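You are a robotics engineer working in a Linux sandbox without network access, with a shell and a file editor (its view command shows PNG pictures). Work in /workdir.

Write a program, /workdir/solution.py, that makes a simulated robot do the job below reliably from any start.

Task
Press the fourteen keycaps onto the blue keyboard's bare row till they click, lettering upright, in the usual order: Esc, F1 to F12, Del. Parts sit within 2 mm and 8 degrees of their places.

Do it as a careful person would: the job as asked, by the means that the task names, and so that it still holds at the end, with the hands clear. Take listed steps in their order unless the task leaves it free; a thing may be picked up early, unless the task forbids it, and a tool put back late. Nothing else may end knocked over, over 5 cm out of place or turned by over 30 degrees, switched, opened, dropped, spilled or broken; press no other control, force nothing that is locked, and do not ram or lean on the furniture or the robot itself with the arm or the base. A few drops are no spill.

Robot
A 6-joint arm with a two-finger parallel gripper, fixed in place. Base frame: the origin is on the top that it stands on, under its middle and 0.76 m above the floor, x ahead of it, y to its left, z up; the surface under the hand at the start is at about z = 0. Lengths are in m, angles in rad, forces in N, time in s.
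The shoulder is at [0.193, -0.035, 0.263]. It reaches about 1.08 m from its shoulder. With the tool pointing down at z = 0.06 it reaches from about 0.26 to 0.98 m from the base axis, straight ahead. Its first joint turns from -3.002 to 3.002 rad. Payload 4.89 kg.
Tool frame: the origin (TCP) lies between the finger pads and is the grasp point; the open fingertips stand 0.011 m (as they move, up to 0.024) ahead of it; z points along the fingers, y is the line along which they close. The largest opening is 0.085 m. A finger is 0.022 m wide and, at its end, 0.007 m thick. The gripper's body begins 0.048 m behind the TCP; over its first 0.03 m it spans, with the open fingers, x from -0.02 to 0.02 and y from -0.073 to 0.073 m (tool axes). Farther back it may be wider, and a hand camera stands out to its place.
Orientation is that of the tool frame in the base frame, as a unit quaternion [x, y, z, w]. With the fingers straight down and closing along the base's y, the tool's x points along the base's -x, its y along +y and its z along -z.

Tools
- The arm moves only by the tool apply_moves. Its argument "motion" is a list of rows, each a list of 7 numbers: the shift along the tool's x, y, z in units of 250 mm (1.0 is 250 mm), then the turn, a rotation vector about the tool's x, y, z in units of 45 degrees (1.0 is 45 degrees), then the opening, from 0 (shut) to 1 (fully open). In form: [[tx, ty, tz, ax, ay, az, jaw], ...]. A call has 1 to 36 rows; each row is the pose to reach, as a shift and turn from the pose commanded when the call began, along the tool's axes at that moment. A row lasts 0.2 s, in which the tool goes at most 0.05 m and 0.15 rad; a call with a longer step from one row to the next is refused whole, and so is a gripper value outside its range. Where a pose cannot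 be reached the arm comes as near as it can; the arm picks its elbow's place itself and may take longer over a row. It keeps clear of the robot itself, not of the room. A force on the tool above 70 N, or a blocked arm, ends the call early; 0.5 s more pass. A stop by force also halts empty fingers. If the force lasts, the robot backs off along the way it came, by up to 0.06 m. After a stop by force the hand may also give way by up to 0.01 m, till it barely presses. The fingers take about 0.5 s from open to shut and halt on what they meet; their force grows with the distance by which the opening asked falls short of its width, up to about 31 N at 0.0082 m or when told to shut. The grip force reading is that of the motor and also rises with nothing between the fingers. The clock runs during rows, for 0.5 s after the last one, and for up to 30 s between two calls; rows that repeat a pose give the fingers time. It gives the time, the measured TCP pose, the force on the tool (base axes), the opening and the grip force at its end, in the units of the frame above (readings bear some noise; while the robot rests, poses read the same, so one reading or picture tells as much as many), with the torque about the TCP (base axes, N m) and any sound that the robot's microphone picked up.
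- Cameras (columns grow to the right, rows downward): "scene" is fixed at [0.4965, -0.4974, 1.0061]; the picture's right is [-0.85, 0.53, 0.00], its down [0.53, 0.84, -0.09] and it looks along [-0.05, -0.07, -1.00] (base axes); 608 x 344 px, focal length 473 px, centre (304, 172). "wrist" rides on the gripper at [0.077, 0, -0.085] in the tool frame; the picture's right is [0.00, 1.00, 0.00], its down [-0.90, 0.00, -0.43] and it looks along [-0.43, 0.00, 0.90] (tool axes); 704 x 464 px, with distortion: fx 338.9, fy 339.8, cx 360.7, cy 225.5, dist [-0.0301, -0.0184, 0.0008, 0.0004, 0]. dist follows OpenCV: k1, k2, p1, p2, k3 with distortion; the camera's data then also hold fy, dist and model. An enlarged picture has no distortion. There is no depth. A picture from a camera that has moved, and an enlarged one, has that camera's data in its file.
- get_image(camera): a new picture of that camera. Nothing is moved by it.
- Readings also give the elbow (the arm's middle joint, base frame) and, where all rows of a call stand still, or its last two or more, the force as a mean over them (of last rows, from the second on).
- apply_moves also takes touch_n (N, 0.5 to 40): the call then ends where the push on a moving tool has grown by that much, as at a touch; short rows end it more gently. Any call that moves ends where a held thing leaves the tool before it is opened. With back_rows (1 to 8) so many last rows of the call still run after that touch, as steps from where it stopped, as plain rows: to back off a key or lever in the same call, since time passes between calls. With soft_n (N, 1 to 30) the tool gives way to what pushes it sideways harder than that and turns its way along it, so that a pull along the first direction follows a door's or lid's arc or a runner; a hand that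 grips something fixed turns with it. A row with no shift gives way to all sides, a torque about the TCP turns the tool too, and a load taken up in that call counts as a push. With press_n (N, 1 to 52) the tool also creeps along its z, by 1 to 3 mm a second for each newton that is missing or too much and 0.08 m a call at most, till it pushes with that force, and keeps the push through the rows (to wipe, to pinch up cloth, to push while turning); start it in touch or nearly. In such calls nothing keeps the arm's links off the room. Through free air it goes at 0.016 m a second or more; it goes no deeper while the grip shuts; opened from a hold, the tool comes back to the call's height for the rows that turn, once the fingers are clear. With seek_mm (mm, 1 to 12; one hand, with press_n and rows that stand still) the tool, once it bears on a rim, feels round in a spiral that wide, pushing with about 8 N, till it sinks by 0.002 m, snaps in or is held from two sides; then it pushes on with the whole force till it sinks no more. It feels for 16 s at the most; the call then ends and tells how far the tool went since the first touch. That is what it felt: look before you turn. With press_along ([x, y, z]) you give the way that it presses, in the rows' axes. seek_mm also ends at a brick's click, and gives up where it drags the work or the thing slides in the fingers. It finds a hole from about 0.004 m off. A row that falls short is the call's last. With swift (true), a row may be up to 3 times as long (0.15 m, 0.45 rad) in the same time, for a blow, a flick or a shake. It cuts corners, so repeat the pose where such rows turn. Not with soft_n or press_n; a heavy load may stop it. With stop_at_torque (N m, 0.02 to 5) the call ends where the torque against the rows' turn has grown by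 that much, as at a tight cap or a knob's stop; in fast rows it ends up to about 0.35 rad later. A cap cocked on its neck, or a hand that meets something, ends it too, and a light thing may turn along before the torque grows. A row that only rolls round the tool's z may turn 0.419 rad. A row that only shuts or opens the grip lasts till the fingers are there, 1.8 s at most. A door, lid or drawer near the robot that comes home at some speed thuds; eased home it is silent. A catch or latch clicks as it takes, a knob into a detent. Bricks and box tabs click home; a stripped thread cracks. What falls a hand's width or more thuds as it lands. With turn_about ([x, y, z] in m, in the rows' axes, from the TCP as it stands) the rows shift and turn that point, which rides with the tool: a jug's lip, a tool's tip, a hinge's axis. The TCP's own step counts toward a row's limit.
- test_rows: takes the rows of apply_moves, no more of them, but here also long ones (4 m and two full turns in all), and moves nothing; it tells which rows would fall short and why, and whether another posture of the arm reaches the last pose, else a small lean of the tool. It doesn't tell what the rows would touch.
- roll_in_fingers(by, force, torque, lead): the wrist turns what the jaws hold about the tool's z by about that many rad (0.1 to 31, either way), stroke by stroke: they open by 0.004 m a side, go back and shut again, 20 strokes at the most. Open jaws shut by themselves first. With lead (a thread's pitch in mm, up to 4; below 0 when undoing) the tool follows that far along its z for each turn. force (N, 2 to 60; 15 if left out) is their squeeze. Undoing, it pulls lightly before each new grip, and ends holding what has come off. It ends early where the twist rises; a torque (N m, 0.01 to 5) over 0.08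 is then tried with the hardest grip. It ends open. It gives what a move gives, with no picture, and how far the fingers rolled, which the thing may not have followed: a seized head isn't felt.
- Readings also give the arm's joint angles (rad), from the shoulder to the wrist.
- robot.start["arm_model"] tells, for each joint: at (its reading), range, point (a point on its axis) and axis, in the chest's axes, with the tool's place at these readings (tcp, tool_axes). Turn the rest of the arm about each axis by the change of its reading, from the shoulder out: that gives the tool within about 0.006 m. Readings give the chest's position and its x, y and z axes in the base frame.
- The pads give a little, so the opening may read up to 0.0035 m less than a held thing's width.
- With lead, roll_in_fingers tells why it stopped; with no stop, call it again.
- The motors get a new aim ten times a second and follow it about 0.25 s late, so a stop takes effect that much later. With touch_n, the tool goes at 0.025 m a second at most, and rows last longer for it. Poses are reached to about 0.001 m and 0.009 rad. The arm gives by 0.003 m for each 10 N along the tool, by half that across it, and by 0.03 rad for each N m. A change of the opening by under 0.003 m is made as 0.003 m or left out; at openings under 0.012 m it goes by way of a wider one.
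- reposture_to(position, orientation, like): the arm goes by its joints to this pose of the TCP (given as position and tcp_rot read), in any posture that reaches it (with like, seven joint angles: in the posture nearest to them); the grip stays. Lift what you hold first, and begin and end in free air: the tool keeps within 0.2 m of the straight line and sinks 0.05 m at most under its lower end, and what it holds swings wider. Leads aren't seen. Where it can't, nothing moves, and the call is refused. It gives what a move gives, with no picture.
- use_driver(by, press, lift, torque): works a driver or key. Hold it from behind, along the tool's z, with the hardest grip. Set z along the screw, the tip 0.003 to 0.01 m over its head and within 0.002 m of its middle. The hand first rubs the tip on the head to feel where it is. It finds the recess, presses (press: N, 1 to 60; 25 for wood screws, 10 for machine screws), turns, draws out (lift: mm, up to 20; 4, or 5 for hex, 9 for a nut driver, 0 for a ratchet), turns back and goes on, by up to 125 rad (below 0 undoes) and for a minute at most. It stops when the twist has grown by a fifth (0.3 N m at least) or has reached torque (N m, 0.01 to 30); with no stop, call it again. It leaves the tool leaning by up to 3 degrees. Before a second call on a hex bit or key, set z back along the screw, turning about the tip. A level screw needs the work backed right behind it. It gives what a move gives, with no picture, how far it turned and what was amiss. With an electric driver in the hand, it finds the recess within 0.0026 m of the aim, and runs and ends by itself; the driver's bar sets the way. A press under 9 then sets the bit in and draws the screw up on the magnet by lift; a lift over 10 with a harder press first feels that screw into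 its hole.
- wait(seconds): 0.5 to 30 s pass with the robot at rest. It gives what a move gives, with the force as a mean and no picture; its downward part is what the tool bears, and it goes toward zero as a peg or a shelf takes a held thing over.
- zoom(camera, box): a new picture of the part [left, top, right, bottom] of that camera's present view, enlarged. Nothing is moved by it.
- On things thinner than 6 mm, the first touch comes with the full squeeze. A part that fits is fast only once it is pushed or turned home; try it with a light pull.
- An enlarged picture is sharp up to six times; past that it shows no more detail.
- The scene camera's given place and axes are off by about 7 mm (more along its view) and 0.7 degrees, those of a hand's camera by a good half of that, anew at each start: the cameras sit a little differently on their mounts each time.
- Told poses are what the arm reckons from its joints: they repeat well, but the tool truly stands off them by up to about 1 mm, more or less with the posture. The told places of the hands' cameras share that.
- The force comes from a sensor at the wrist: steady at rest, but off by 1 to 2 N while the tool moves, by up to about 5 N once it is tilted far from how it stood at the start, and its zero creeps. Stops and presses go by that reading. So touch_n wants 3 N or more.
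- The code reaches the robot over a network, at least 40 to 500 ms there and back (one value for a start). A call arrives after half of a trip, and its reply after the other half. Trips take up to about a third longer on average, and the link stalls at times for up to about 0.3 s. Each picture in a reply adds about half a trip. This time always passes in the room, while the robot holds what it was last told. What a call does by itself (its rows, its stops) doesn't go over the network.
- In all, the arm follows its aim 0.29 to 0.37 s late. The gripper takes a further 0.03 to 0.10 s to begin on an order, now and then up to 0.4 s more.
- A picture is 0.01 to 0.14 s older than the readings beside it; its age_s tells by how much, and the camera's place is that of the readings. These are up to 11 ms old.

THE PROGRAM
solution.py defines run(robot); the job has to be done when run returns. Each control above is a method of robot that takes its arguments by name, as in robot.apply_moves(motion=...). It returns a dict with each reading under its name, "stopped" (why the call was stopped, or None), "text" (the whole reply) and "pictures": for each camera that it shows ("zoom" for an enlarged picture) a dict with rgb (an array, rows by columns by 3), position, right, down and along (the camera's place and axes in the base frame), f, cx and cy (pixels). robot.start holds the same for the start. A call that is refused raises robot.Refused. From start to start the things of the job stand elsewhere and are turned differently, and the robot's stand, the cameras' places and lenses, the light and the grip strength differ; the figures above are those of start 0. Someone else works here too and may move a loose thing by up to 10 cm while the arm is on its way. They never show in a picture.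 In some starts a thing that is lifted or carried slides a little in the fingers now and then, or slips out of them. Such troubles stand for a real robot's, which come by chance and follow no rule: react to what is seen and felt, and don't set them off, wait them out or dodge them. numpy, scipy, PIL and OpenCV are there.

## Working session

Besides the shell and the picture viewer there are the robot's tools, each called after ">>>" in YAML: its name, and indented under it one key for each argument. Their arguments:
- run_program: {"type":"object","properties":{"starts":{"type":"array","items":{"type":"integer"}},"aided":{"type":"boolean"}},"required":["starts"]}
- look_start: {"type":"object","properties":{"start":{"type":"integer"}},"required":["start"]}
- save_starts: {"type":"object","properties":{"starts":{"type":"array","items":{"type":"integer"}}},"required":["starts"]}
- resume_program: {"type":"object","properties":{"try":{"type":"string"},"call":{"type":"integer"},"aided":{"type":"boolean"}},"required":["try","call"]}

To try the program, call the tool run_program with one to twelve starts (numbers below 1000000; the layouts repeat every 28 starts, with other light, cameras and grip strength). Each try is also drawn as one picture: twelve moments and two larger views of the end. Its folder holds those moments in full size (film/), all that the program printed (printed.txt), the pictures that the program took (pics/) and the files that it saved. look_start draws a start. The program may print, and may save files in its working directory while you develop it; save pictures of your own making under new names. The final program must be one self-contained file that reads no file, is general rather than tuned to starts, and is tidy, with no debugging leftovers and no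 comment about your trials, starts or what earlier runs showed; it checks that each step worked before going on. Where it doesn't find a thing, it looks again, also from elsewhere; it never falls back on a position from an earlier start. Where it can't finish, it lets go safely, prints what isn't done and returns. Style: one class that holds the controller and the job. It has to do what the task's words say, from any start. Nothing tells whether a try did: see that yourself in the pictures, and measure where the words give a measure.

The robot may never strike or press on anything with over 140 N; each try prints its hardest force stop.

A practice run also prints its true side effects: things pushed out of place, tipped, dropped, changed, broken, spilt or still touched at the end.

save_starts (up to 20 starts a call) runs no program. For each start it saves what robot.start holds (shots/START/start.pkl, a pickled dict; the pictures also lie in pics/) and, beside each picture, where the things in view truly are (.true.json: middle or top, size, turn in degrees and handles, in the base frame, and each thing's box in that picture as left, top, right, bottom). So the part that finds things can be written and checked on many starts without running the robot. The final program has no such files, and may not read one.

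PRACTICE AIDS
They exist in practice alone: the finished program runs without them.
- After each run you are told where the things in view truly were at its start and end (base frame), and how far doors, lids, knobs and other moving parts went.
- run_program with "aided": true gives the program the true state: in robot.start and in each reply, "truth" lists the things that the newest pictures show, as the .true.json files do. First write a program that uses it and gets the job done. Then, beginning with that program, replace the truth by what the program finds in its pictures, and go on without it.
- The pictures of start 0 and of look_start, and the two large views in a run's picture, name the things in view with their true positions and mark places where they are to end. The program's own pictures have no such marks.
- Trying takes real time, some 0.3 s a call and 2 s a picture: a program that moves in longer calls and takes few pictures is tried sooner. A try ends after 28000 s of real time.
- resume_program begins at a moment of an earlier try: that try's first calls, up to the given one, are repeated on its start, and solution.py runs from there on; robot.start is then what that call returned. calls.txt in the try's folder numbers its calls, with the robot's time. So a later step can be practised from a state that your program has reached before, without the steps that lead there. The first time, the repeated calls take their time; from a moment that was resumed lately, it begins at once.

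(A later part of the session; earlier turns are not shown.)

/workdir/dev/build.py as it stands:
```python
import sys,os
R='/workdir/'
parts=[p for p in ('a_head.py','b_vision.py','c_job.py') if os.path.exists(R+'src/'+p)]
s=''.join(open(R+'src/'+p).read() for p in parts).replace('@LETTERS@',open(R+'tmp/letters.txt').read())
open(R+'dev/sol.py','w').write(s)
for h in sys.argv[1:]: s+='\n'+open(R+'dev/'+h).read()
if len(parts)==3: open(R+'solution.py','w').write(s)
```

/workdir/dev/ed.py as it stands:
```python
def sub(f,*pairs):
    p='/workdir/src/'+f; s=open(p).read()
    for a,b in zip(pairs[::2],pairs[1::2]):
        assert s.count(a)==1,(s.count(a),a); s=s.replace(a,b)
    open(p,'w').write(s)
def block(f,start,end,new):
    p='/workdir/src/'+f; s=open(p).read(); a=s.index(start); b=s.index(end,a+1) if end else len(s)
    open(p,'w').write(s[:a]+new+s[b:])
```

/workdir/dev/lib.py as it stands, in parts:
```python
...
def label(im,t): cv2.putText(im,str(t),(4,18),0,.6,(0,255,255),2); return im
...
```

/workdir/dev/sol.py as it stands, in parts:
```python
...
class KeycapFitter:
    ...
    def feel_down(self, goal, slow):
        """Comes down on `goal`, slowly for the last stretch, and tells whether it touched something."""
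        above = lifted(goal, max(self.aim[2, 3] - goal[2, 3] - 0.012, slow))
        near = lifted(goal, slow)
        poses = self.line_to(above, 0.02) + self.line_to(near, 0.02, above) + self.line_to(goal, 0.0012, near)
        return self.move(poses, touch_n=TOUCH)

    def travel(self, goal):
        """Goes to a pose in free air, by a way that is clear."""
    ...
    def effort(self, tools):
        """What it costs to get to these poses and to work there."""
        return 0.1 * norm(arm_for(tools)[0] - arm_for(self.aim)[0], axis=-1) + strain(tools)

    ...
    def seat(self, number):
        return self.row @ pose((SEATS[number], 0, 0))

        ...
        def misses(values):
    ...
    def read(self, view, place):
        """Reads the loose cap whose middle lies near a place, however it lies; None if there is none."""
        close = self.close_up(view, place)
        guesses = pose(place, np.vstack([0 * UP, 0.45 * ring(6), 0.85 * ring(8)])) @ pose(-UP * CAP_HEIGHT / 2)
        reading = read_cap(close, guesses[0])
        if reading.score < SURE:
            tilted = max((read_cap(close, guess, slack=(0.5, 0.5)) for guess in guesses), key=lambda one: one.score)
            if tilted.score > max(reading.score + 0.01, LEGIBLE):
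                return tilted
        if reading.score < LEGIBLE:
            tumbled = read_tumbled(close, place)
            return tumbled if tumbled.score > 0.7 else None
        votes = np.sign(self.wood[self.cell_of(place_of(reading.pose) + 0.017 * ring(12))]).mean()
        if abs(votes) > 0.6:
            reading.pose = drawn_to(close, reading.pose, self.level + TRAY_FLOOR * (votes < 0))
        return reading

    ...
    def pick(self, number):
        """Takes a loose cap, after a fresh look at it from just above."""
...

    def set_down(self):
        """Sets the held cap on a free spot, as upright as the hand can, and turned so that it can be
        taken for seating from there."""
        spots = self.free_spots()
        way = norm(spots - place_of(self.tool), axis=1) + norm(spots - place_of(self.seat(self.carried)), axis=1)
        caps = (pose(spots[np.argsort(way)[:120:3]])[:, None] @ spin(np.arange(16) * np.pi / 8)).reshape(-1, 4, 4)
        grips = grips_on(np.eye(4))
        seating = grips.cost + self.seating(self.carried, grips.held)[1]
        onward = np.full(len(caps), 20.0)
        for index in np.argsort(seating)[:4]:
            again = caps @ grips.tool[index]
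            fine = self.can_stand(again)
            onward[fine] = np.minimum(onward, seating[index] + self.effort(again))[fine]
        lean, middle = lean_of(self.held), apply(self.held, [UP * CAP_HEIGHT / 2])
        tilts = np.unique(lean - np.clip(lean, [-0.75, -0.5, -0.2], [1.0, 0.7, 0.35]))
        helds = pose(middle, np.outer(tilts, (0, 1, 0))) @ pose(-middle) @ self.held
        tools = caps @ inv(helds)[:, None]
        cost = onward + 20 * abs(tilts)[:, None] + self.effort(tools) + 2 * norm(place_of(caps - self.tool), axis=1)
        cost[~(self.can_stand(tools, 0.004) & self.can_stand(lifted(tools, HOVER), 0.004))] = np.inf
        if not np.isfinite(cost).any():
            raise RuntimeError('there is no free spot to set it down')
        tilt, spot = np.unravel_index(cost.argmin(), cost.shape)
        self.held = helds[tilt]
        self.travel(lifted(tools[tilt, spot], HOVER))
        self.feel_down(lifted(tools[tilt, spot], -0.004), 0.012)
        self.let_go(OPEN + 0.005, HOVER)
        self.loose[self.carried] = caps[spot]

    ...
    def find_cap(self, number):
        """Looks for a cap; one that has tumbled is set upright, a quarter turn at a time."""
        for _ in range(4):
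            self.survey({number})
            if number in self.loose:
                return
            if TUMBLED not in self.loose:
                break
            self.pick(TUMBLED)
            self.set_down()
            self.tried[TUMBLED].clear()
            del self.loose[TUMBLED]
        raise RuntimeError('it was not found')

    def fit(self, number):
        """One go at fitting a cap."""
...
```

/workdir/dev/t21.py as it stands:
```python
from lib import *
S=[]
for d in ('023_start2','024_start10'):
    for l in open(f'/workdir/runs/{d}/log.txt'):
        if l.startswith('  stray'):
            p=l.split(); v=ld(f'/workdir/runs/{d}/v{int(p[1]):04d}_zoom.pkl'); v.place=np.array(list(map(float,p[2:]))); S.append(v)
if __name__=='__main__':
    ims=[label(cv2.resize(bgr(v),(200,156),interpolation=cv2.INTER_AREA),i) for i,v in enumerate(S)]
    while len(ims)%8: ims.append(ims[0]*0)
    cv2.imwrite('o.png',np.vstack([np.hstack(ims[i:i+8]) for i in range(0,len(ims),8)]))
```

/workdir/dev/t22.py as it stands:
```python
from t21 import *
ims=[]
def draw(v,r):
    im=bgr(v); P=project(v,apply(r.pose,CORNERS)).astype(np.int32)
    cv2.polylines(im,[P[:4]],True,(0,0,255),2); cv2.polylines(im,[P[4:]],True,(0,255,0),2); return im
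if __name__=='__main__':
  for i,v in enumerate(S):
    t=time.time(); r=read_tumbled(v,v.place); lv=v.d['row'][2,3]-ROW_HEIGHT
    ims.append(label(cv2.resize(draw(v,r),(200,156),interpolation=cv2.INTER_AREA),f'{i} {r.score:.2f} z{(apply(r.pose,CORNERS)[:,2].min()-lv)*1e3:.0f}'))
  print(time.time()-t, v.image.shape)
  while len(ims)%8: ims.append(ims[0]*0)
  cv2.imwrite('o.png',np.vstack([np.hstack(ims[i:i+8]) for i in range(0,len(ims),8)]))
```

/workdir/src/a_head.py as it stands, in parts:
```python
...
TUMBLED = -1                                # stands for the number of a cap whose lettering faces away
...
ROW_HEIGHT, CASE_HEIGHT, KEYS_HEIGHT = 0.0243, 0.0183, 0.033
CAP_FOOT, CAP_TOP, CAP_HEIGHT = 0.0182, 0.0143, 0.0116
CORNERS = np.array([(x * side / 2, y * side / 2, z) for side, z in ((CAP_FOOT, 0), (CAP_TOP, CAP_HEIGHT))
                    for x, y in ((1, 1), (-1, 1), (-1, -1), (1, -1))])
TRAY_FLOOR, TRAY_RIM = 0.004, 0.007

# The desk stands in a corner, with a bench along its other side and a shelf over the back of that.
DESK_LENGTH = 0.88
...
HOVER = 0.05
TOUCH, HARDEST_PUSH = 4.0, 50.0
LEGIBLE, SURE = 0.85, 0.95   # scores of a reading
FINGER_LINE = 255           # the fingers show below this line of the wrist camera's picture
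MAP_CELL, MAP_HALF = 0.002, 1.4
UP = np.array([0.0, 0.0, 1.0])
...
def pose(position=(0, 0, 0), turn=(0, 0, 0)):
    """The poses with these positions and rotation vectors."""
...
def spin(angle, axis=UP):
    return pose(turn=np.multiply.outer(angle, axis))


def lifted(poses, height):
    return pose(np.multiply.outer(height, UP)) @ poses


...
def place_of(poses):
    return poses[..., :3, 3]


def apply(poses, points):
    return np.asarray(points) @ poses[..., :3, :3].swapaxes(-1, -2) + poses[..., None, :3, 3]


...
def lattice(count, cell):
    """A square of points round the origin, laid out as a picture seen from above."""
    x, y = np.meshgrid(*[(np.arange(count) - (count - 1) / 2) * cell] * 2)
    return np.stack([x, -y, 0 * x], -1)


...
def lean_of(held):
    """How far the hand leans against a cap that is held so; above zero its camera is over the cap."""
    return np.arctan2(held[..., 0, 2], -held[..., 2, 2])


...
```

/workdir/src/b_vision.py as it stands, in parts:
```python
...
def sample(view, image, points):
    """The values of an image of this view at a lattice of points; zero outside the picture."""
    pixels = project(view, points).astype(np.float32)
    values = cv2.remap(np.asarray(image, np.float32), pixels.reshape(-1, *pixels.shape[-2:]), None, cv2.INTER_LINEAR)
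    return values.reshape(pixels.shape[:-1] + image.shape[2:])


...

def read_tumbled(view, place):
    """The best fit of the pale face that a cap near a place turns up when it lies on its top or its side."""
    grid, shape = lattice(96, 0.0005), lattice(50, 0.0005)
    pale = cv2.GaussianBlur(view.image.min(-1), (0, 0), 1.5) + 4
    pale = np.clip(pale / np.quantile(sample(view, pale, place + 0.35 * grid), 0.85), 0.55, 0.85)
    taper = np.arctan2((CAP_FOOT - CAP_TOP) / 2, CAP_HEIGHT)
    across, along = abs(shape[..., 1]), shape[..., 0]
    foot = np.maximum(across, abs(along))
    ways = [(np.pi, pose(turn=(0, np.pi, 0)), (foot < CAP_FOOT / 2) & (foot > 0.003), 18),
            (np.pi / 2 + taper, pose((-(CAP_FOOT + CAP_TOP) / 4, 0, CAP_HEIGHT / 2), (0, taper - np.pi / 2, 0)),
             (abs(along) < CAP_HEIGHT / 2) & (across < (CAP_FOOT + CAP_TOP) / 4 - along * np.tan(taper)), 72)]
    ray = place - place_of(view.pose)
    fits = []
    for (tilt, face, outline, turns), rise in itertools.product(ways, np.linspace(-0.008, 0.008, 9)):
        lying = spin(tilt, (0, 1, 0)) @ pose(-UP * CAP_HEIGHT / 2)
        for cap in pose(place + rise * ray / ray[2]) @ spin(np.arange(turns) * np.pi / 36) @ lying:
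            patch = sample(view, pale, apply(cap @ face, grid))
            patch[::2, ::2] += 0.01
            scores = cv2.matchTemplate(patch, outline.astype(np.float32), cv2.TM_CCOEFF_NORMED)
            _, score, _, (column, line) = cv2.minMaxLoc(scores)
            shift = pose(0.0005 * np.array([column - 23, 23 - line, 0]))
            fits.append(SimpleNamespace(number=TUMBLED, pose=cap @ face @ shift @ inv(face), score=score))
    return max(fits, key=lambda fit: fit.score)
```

```bash
cd /workdir/dev; cat > /tmp/e.py <<'EOF'
from ed import *
sub('a_head.py','''TRAY_FLOOR, TRAY_RIM = 0.004, 0.007
''','''TRAY_FLOOR, TRAY_RIM = 0.004, 0.007
LEDGES = np.array([0, TRAY_FLOOR, CASE_HEIGHT, 0.022, 0.026, 0.03, KEYS_HEIGHT, 0.036])   # where a cap may come to lie
''','''LEGIBLE, SURE = 0.85, 0.95   # scores of a reading
''','''TIPPING_TURN = 1.2          # turns a tumbled cap over onto its next face
LIKELY, LEGIBLE, SURE = 0.78, 0.85, 0.95    # scores of a reading
''')
block('b_vision.py','''

def read_tumbled(''',None,'''
def read_tumbled(view, place, ledges):
    """The best fit of the pale face that a cap turns up when it lies on its top or side, on one of these levels."""
    grid, shape = lattice(96, 0.0005), lattice(50, 0.0005)
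    pale = cv2.GaussianBlur(view.image.min(-1), (0, 0), 1.5) + 4
    pale = np.clip(pale / np.quantile(sample(view, pale, place + 0.35 * grid), 0.85), 0.55, 0.85)
    taper = np.arctan2((CAP_FOOT - CAP_TOP) / 2, CAP_HEIGHT)
    across, along = abs(shape[..., 1]), shape[..., 0]
    foot = np.maximum(across, abs(along))
    ways = [(np.pi, pose(turn=(0, np.pi, 0)), (foot < CAP_FOOT / 2) & (foot > 0.003), 18),
            (np.pi / 2 + taper, pose((-(CAP_FOOT + CAP_TOP) / 4, 0, CAP_HEIGHT / 2), (0, taper - np.pi / 2, 0)),
             (abs(along) < CAP_HEIGHT / 2) & (across < (CAP_FOOT + CAP_TOP) / 4 - along * np.tan(taper)), 72)]
    ray = place - place_of(view.pose)
    fits = []
    for (tilt, face, outline, turns), ledge in itertools.product(ways, ledges):
        lying = spin(tilt, (0, 1, 0)) @ pose(-UP * CAP_HEIGHT / 2)
        rise = ledge - apply(lying, CORNERS)[:, 2].min() - place[2]
        for cap in pose(place + rise * ray / ray[2]) @ spin(np.arange(turns) * np.pi / 36) @ lying:
            patch = sample(view, pale, apply(cap @ face, grid))
            patch[::2, ::2] += 0.01
            scores = cv2.matchTemplate(patch, outline.astype(np.float32), cv2.TM_CCOEFF_NORMED)
            _, score, _, (column, line) = cv2.minMaxLoc(scores)
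            shift = pose(0.0005 * np.array([column - 23, 23 - line, 0]))
            fits.append(SimpleNamespace(number=TUMBLED, pose=cap @ face @ shift @ inv(face), score=score))
    return max(fits, key=lambda fit: fit.score)
''')
sub('c_job.py','''            tumbled = read_tumbled(close, place)
            return tumbled if tumbled.score > 0.7 else None
''','''            misses = abs(self.level + LEDGES + 0.007 - place[2])
            tumbled = read_tumbled(close, place, self.level + LEDGES[misses < misses.min() + 0.008])
            return tumbled if tumbled.score > LIKELY else None
''','''    def set_down(self):
        """Sets the held cap on a free spot, as upright as the hand can, and turned so that it can be
        taken for seating from there."""
''','''    def set_down(self, tilt=0.0):
        """Sets the held cap on a free spot, upright or tilted so as far as the hand can, and turned so
        that it can be taken for seating from there."""
''','''np.clip(lean, [-0.75''','''np.clip(lean - tilt, [-0.75''',
'''20 * abs(tilts)[:, None] + self.effort(tools) + 2 * norm(place_of(caps - self.tool), axis=1)
''','''20 * abs(tilts - tilt)[:, None] + self.effort(tools)
        cost += 2 * norm(place_of(caps - self.tool), axis=1)
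''','''        tilt, spot = np.unravel_index(cost.argmin(), cost.shape)
        self.held = helds[tilt]
        self.travel(lifted(tools[tilt, spot], HOVER))
        self.feel_down(lifted(tools[tilt, spot], -0.004), 0.012)
''','''        way, spot = np.unravel_index(cost.argmin(), cost.shape)
        self.held = helds[way]
        self.travel(lifted(tools[way, spot], HOVER))
        self.feel_down(lifted(tools[way, spot], -0.004), 0.012)
''','''        way = norm(spots - place_of(self.tool), axis=1) + norm(spots - place_of(self.seat(self.carried)), axis=1)
        caps = (pose(spots[np.argsort(way)[:120:3]])''','''        detour = norm(spots - place_of(self.tool), axis=1) + norm(spots - place_of(self.seat(self.carried)), axis=1)
        caps = (pose(spots[np.argsort(detour)[:120:3]])''',
'''            self.pick(TUMBLED)
            self.set_down()
''','''            self.pick(TUMBLED)
            tilt = lean_of(self.held) - np.arcsin(self.tool[2, 0])
            self.set_down(tilt - np.sign(tilt) * TIPPING_TURN)
''')
EOF
python3 /tmp/e.py 2>&1 || (cp /tmp/e.py e_tmp.py; python3 e_tmp.py); python3 build.py hook.py; cat sol.py | head -5
sed -i 's/r=read_tumbled(v,v.place); lv=v.d\[.row.\]\[2,3\]-ROW_HEIGHT/lv=v.d["row"][2,3]-ROW_HEIGHT; ms=abs(lv+LEDGES+.007-v.place[2]); r=read_tumbled(v,v.place,lv+LEDGES[ms<ms.min()+.008])/' t22.py; python3 t22.py
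```

```text
Traceback (most recent call last):
  File "/tmp/e.py", line 1, in <module>
    from ed import *
ModuleNotFoundError: No module named 'ed'
"""Press the fourteen keycaps onto the bare row of the blue keyboard, from Esc to Del.

Poses are 4x4 matrices in the base frame, and most helpers take stacks of them. A cap's frame lies
in the middle of its foot, x along its lettering and z through its top. The row's frame lies in the
middle of the bare row, x from Esc to Del, at the level of a seated cap's foot.
0.18308591842651367 (461, 704, 3)
```

View /workdir/dev/o.png

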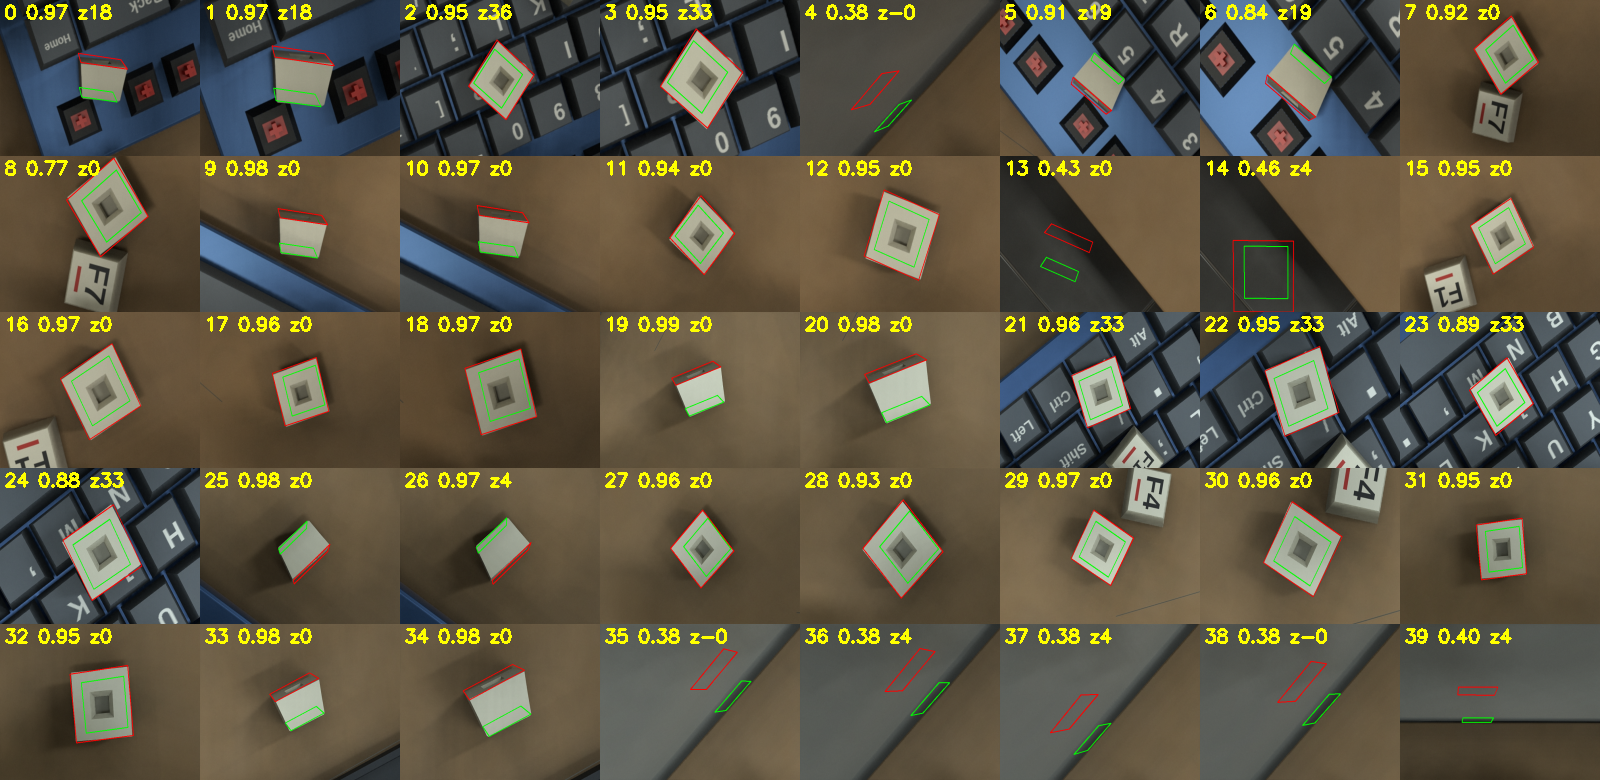

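```bash
cd /workdir/dev; rm -f e_tmp.py; cat t23.py; grep -n "read .*TUMBLED" ../runs/025_start2/log.txt | awk -F'TUMBLED' '{split($2,a," "); if (a[1]<0.9) print $0}' | cut -c1-200 | head -50
```

```text
from lib import *
import re
d=glob.glob(f'/workdir/runs/{int(sys.argv[1]):03d}_*')[0]; L=open(d+'/log.txt').read().split('\n'); ims=[]
nums=lambda s:[float(x) for x in re.findall(r'-?\d+\.?\d*(?:e-?\d+)?',s)]
for i,l in enumerate(L):
    if l.startswith('  read') and ('TUMBLED' in l and float(l.split('TUMBLED')[1].split()[0])<float(sys.argv[2]) or ('None' in l and 'look_again' in L[i-1])):
        c=int(L[i-1].split()[0][1:]); v=ld(f'{d}/v{c:04d}_zoom.pkl'); im=bgr(v); t='None'
        if 'TUMBLED' in l:
            n=nums(l.split('TUMBLED')[1]); P=project(v,apply(pose(np.array(n[1:4])/1e3,np.radians(n[4:7])),CORNERS)).astype(np.int32); t=f'{n[0]:.2f}'
            cv2.polylines(im,[P[:4]],True,(0,0,255),2); cv2.polylines(im,[P[4:]],True,(0,255,0),2)
        ims.append(label(cv2.resize(im,(200,131),interpolation=cv2.INTER_AREA),f'{c} {t}'))
ims=ims[:48]
while len(ims)%8: ims.append(ims[0]*0)
cv2.imwrite('o.png',np.vstack([np.hstack(ims[i:i+8]) for i in range(0,len(ims),8)]))
38:  read [716.75 158.43 -12.02] TUMBLED 0.821 [715.98 160.27  -8.22] [-46.59 173.87   0.  ] 
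44:  read [856.76 145.52 -12.02] TUMBLED 0.743 [858.56 145.12 -10.22] [-23.49 178.46   0.  ] 
60:  read [438.37 579.94 -12.02] TUMBLED 0.724 [457.39 578.33  -1.43] [-110.2    45.64   93.22] 
74:  read [678.9  329.19  19.98] TUMBLED 0.894 [681.41 326.97  25.78] [-109.58  142.8     0.  ] 
82:  read [860.32 145.69 -12.02] TUMBLED 0.890 [859.1  145.91 -10.22] [-15.69 179.32   0.  ] 
372:  read [470.98 622.22 -12.02] TUMBLED 0.719 [477.75 623.98 -19.88] [110.2   45.64 -93.22] 
396:  read [471.59 622.2  -12.02] TUMBLED 0.717 [477.32 624.32 -20.04] [110.2   45.64 -93.22] 
601:  read [242.07 388.88 -12.02] TUMBLED 0.768 [248.96 394.07  -4.04] [ 38.86  93.82 -32.87] 
623:  read [302.25 458.37 -12.02] TUMBLED 0.739 [299.76 461.73 -18.53] [ 43.12  92.46 -36.47] 
733:  read [354.36 494.55 -12.02] TUMBLED 0.718 [355.13 483.83 -13.59] [-110.2    45.64   93.22] 
808:  read [715.26 159.8  -12.02] TUMBLED 0.897 [717.28 159.82  -8.22] [-46.59 173.87   0.  ] 
1157:  read [468.75 613.02 -12.02] TUMBLED 0.701 [470.82 599.54  -2.08] [-110.2    45.64   93.22] ERR [-97.18 111.54  13.92] [ 98.69  58.13 -83.48] tilt 0
1185:  read [377.08 517.01 -12.02] TUMBLED 0.733 [389.11 509.68  -1.59] [-110.2    45.64   93.22] ERR [-59.89 149.68  14.41] [-110.89   44.8    93.81] tilt 180
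1216:  read [242.35 390.62 -12.02] TUMBLED 0.749 [248.48 394.4   -4.21] [ 38.86  93.82 -32.87] ERR [-158.52   71.4    11.79] [ 94.19  62.35 -79.68] tilt 0
1246:  read [377.86 517.91 -12.02] TUMBLED 0.726 [388.82 510.2   -1.76] [-110.2    45.64   93.22] ERR [-85.18 149.2   14.24] [ 36.3   94.56 -30.71] tilt 180
1302:  read [243.63 389.35 -12.02] TUMBLED 0.767 [248.76 394.14  -3.72] [ 38.86  93.82 -32.87] ERR [-158.24   71.14   12.28] [ 94.19  62.35 -79.68] tilt 0
1324:  read [302.91 458.64 -12.02] TUMBLED 0.743 [301.36 460.42 -14.53] [ 38.86  93.82 -32.87] ERR [-105.64  137.42    1.47] [ 94.19  62.35 -79.68] tilt 0
1344:  read [336.68 482.42 -12.02] TUMBLED 0.751 [336.25 482.39  -3.72] [ 38.86  93.82 -32.87] ERR [-137.75  105.39   12.28] [ 99.43  57.4  -84.11] tilt 0
1366:  read [448.39 602.44 -12.02] TUMBLED 0.741 [456.77 603.05 -19.88] [110.2   45.64 -93.22] ERR [-111.23  115.05   -3.88] [ 25.13  97.17 -21.26] tilt 0
1583:  read [611.7  367.15 -10.84] TUMBLED 0.831 [613.74 366.03  -2.21] [-129.39   17.03  109.45] ERR [ 1.74 -0.97 19.79] [-63.23  83.91  53.49] tilt 98
1602:  read [611.14 367.22  -9.82] TUMBLED 0.834 [613.66 366.    -1.03] [-129.39   17.03  109.45] ERR [ 1.66 -1.   20.97] [-63.23  83.91  53.49] tilt 98
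1613:  read [611.28 367.72  -8.8 ] TUMBLED 0.831 [602.77 368.57 -16.66] [ 0.   99.54  0.  ] ERR [-9.23  1.57  5.34] [ 77.05  75.72 -65.18] tilt 98
1641:  read [611.86 367.14 -10.77] TUMBLED 0.833 [614.36 365.87  -1.97] [-129.39   17.03  109.45] ERR [ 2.36 -1.13 20.03] [-63.23  83.91  53.49] tilt 98
1659:  read [611.23 367.85  -7.58] TUMBLED 0.866 [603.79 368.04 -15.6 ] [ 0.   99.54  0.  ] ERR [-8.21  1.04  6.4 ] [ 77.05  75.72 -65.18] tilt 98
1687:  read [612.03 367.05 -11.55] TUMBLED 0.812 [614.31 367.53  -2.91] [ 129.39   17.03 -109.45] ERR [ 2.31  0.53 19.09] [-87.3   68.21  73.85] tilt 98
1700:  read [612.03 367.   -11.02] TUMBLED 0.815 [613.49 367.28  -2.55] [-129.39   17.03  109.45] ERR [ 1.49  0.28 19.45] [-63.23  83.91  53.49] tilt 98
1769:  read [576.11 503.09   1.81] TUMBLED 0.897 [570.93 496.97   7.43] [-51.57  89.32  43.62] ERR [-3.07 -7.03 25.43] [-70.6   79.8   59.72] tilt 98
```

```bash
cd /workdir/dev; cat > t24.py <<'EOF'
from t22 import *
import re
d='/workdir/runs/025_start2'; L=open(d+'/log.txt').read().split('\n'); ims=[]
nums=lambda s:[float(x) for x in re.findall(r'-?\d+\.?\d*(?:e-?\d+)?',s)]
for i,l in enumerate(L):
    if l.startswith('  read') and ('TUMBLED' in l and float(l.split('TUMBLED')[1].split()[0])<0.92):
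        c=int(L[i-1].split()[0][1:]); v=ld(f'{d}/v{c:04d}_zoom.pkl'); p=np.array(nums(l)[:3])/1e3
        lv=v.d["row"][2,3]-ROW_HEIGHT; ms=abs(lv+LEDGES+.007-p[2]); r=read_tumbled(v,p,lv+LEDGES[ms<ms.min()+.008])
        ims.append(label(cv2.resize(draw(v,r),(200,131),interpolation=cv2.INTER_AREA),f'{c} {r.score:.2f} z{(apply(r.pose,CORNERS)[:,2].min()-lv)*1e3:.0f}'))
ims=ims[:48]
while len(ims)%8: ims.append(ims[0]*0)
cv2.imwrite('o.png',np.vstack([np.hstack(ims[i:i+8]) for i in range(0,len(ims),8)]))
EOF
python3 t24.py
```

```text
(no output)
```

View /workdir/dev/o.png

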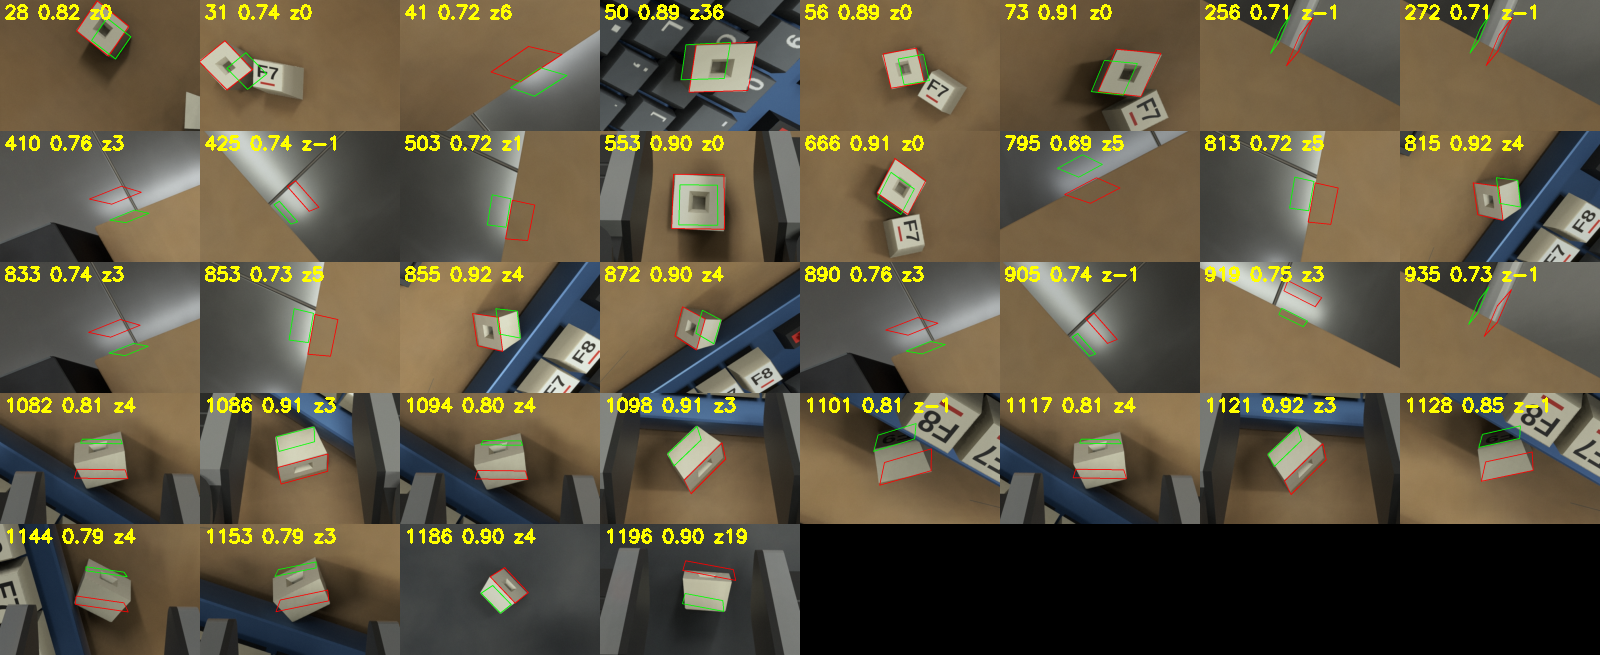

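```bash
cd /workdir/dev; cat > e2.py <<'EOF'
from ed import *
block('b_vision.py','''def read_tumbled(''',None,'''def read_tumbled(view, place, ledges):
    """The best fit of a cap that lies on its top or its side, near a place and on one of these levels.

    The face that it turns up is pale; the rest of its outline may be so too.
    """
    cell, eye = 0.0005, place_of(view.pose)
    pale = sample(view, cv2.GaussianBlur(view.image.min(-1), (0, 0), 1.5) + 4, place + lattice(108, cell))
    pale = np.clip(pale / np.quantile(pale[37:-37, 37:-37], 0.85), 0.55, 0.85)
    pale[::2, ::2] += 0.01
    on_side = np.pi / 2 + np.arctan2((CAP_FOOT - CAP_TOP) / 2, CAP_HEIGHT)
    fits = []
    for (tilt, face, turns), ledge in itertools.product([(np.pi, [0, 1, 2, 3], 18), (on_side, [1, 2, 6, 5], 72)], ledges):
        lying = spin(tilt, (0, 1, 0)) @ pose(-UP * CAP_HEIGHT / 2)
        rise = ledge - apply(lying, CORNERS)[:, 2].min() - place[2]
        middle = place + rise * (place - eye) / (place - eye)[2]
        for cap in pose(middle) @ spin(np.arange(turns) * np.pi / 36) @ lying:
            rays = apply(cap, np.vstack([CORNERS, CORNERS[:4] / 3])) - eye
            shown = (eye + rays * (place - eye)[2] / rays[:, 2:] - place)[:, :2]
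            cells = np.round(8 * (shown * (1, -1) / cell + 30.5)).astype(np.int32)
            for shade in (0, 0.5, 1):
                model = np.zeros((62, 62), np.float32)
                for part, value in ((cells[:8], shade), (cells[face], 1), (cells[8:], 0)):
                    if part.base is not None and len(part) == 4 and cap[:3, 2] @ rays[8] < 0: continue
                    cv2.fillConvexPoly(model, cv2.convexHull(part), value, shift=3)
                _, score, _, (column, line) = cv2.minMaxLoc(cv2.matchTemplate(pale, model, cv2.TM_CCOEFF_NORMED))
                shift = cell * np.array([column - 23, 23 - line, 0])
                fits.append(SimpleNamespace(number=TUMBLED, pose=pose(shift) @ cap, score=score))
    return max(fits, key=lambda fit: fit.score)
''')
EOF
cp ../src/b_vision.py ../tmp/b_vision_ledges.py; python3 e2.py; python3 build.py hook.py; python3 t24.py; cp o.png o2.png; python3 t22.py; python3 -c "
import cv2,numpy as np
cv2.imwrite('o.png',np.vstack([cv2.imread('o2.png'),cv2.imread('o.png')]))"
```

```text
0.3196721076965332 (461, 704, 3)
```

View /workdir/dev/o.png

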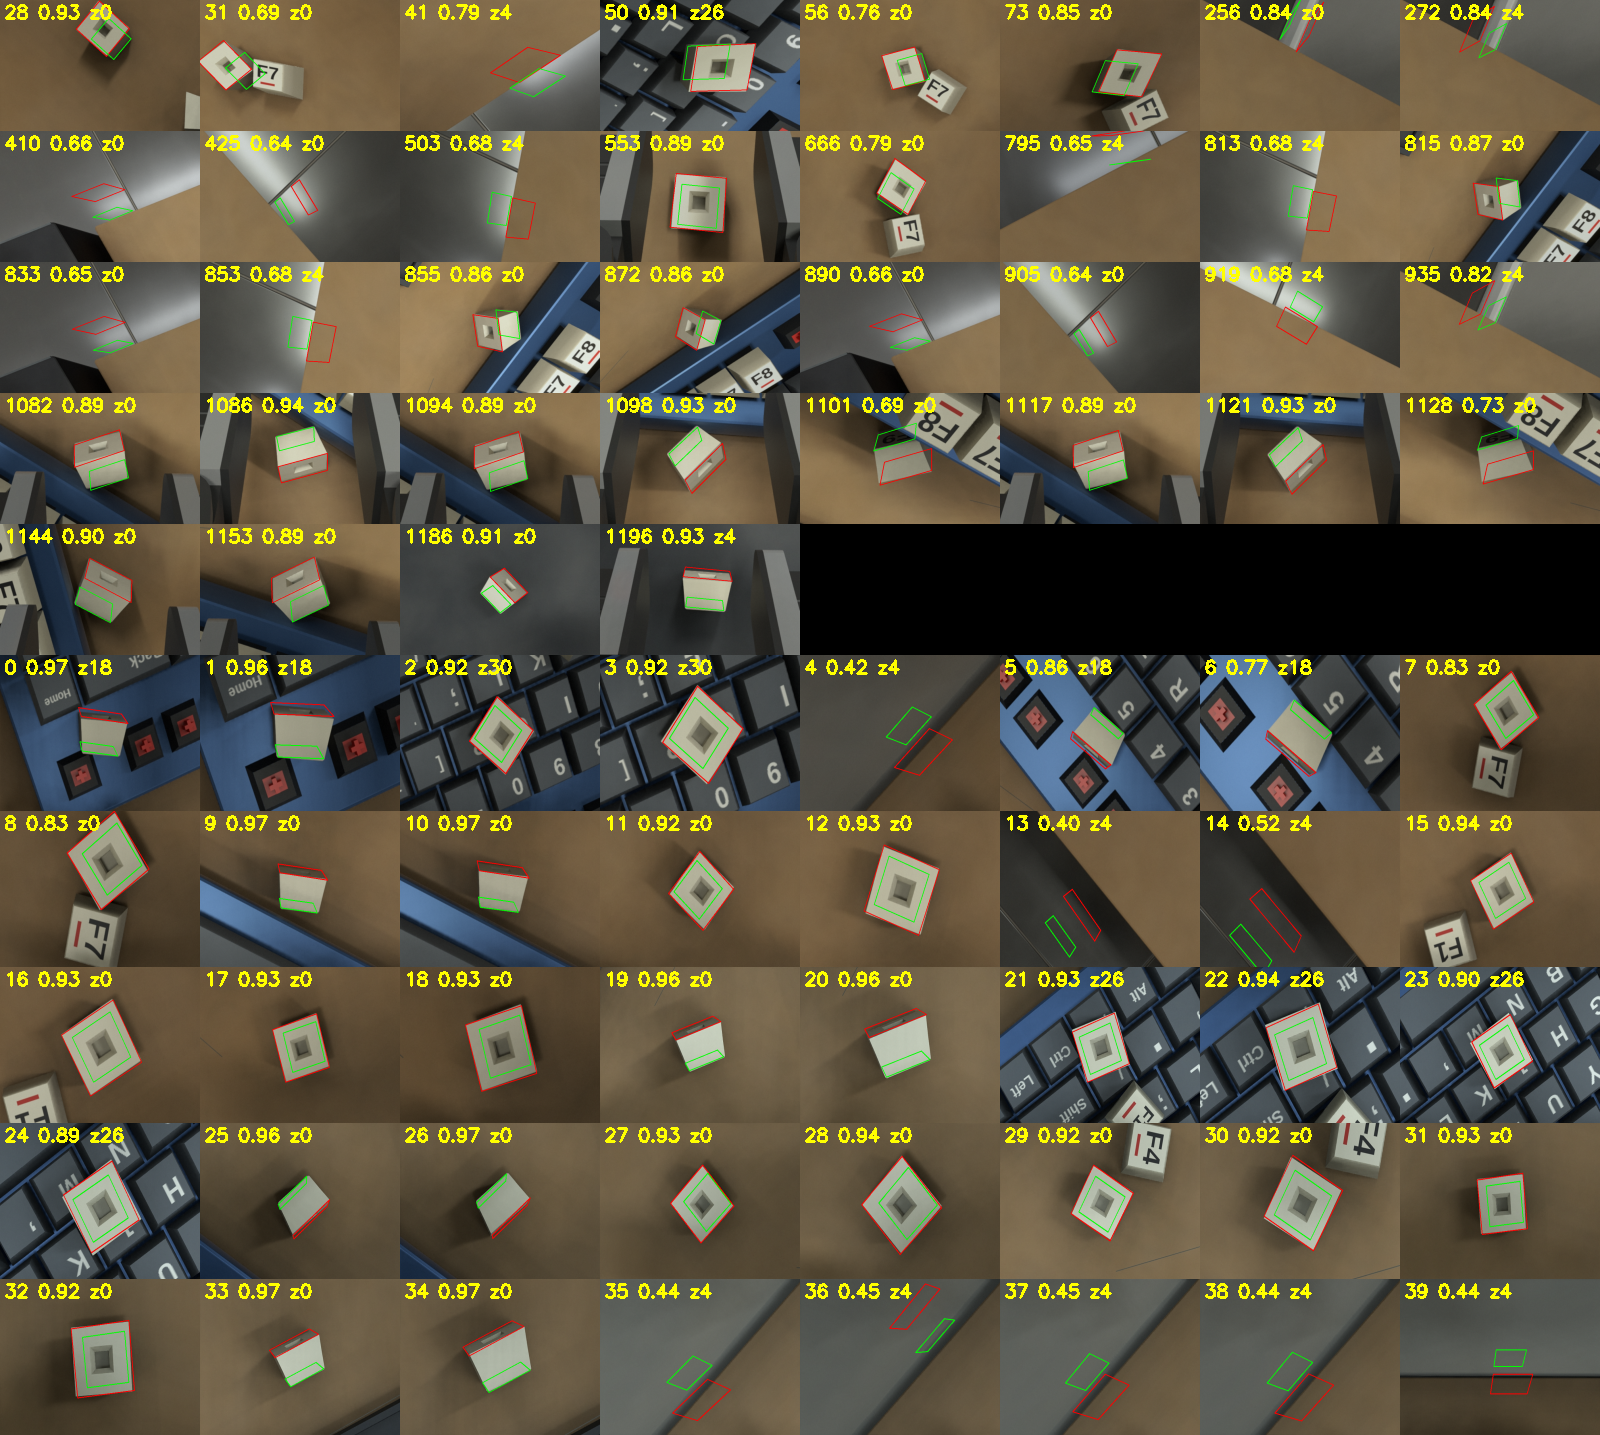

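```bash
cd /workdir/dev; cat > e2.py <<'EOF'
from ed import *
block('b_vision.py','''def read_tumbled(''',None,'''def read_tumbled(view, place, ledges):
    """The best fit of a cap that lies on its top or its side, near a place and on one of these levels.

    The face that it turns up is pale, the rest of its outline may be so too, and its socket is dark.
    """
    cell, eye = 0.0005, place_of(view.pose)
    pale = sample(view, cv2.GaussianBlur(view.image.min(-1), (0, 0), 1.5) + 4, place + lattice(101, cell))
    pale = np.clip(pale / np.quantile(pale[34:-34, 34:-34], 0.85), 0.55, 0.85)
    pale[::2, ::2] += 0.01
    points = np.vstack([CORNERS, CORNERS[:4] / 3]) * (0.975, 0.975, 1)
    on_side = np.pi / 2 + np.arctan2((CAP_FOOT - CAP_TOP) / 2, CAP_HEIGHT)
    ways = [(np.pi, [0, 1, 2, 3], 18), (on_side, [1, 2, 6, 5], 72)]
    fits = []
    for (tilt, face, turns), ledge in itertools.product(ways, ledges):
        lying = spin(tilt, (0, 1, 0)) @ pose(-UP * CAP_HEIGHT / 2)
        rise = ledge - apply(lying, CORNERS)[:, 2].min() - place[2]
        for cap in pose(place + rise * (place - eye) / (place - eye)[2]) @ spin(np.arange(turns) * np.pi / 36) @ lying:
            rays = apply(cap, points) - eye
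            cells = (eye + rays * (place - eye)[2] / rays[:, 2:] - place)[:, :2] * (1, -1) / cell + 50
            corner = cells.min(0) - 5
            cells = np.round(8 * (cells - corner)).astype(np.int32)
            for shade in (0, 0.5, 1):
                model = np.zeros(np.minimum(cells.max(0)[::-1] // 8 + 6, 90), np.float32)
                parts = [(cells[:8], shade), (cells[face], 1), (cells[8:], 0)]
                for part, value in parts[:2 + (cap[:3, 2] @ rays[0] > 0)]:
                    cv2.fillConvexPoly(model, cv2.convexHull(part), value, shift=3)
                _, score, _, found = cv2.minMaxLoc(cv2.matchTemplate(pale, model, cv2.TM_CCOEFF_NORMED))
                shift = pose((*(found - corner) * (cell, -cell), 0))
                fits.append(SimpleNamespace(number=TUMBLED, pose=shift @ cap, score=score))
    return max(fits, key=lambda fit: fit.score)
''')
EOF
python3 e2.py; python3 build.py hook.py; python3 t24.py; cp o.png o2.png; python3 t22.py; python3 -c "
import cv2,numpy as np
cv2.imwrite('o.png',cv2.resize(np.vstack([cv2.imread('o2.png'),cv2.imread('o.png')]),None,fx=.75,fy=.75,interpolation=cv2.INTER_AREA))"
```

```text
0.2633957862854004 (461, 704, 3)
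```

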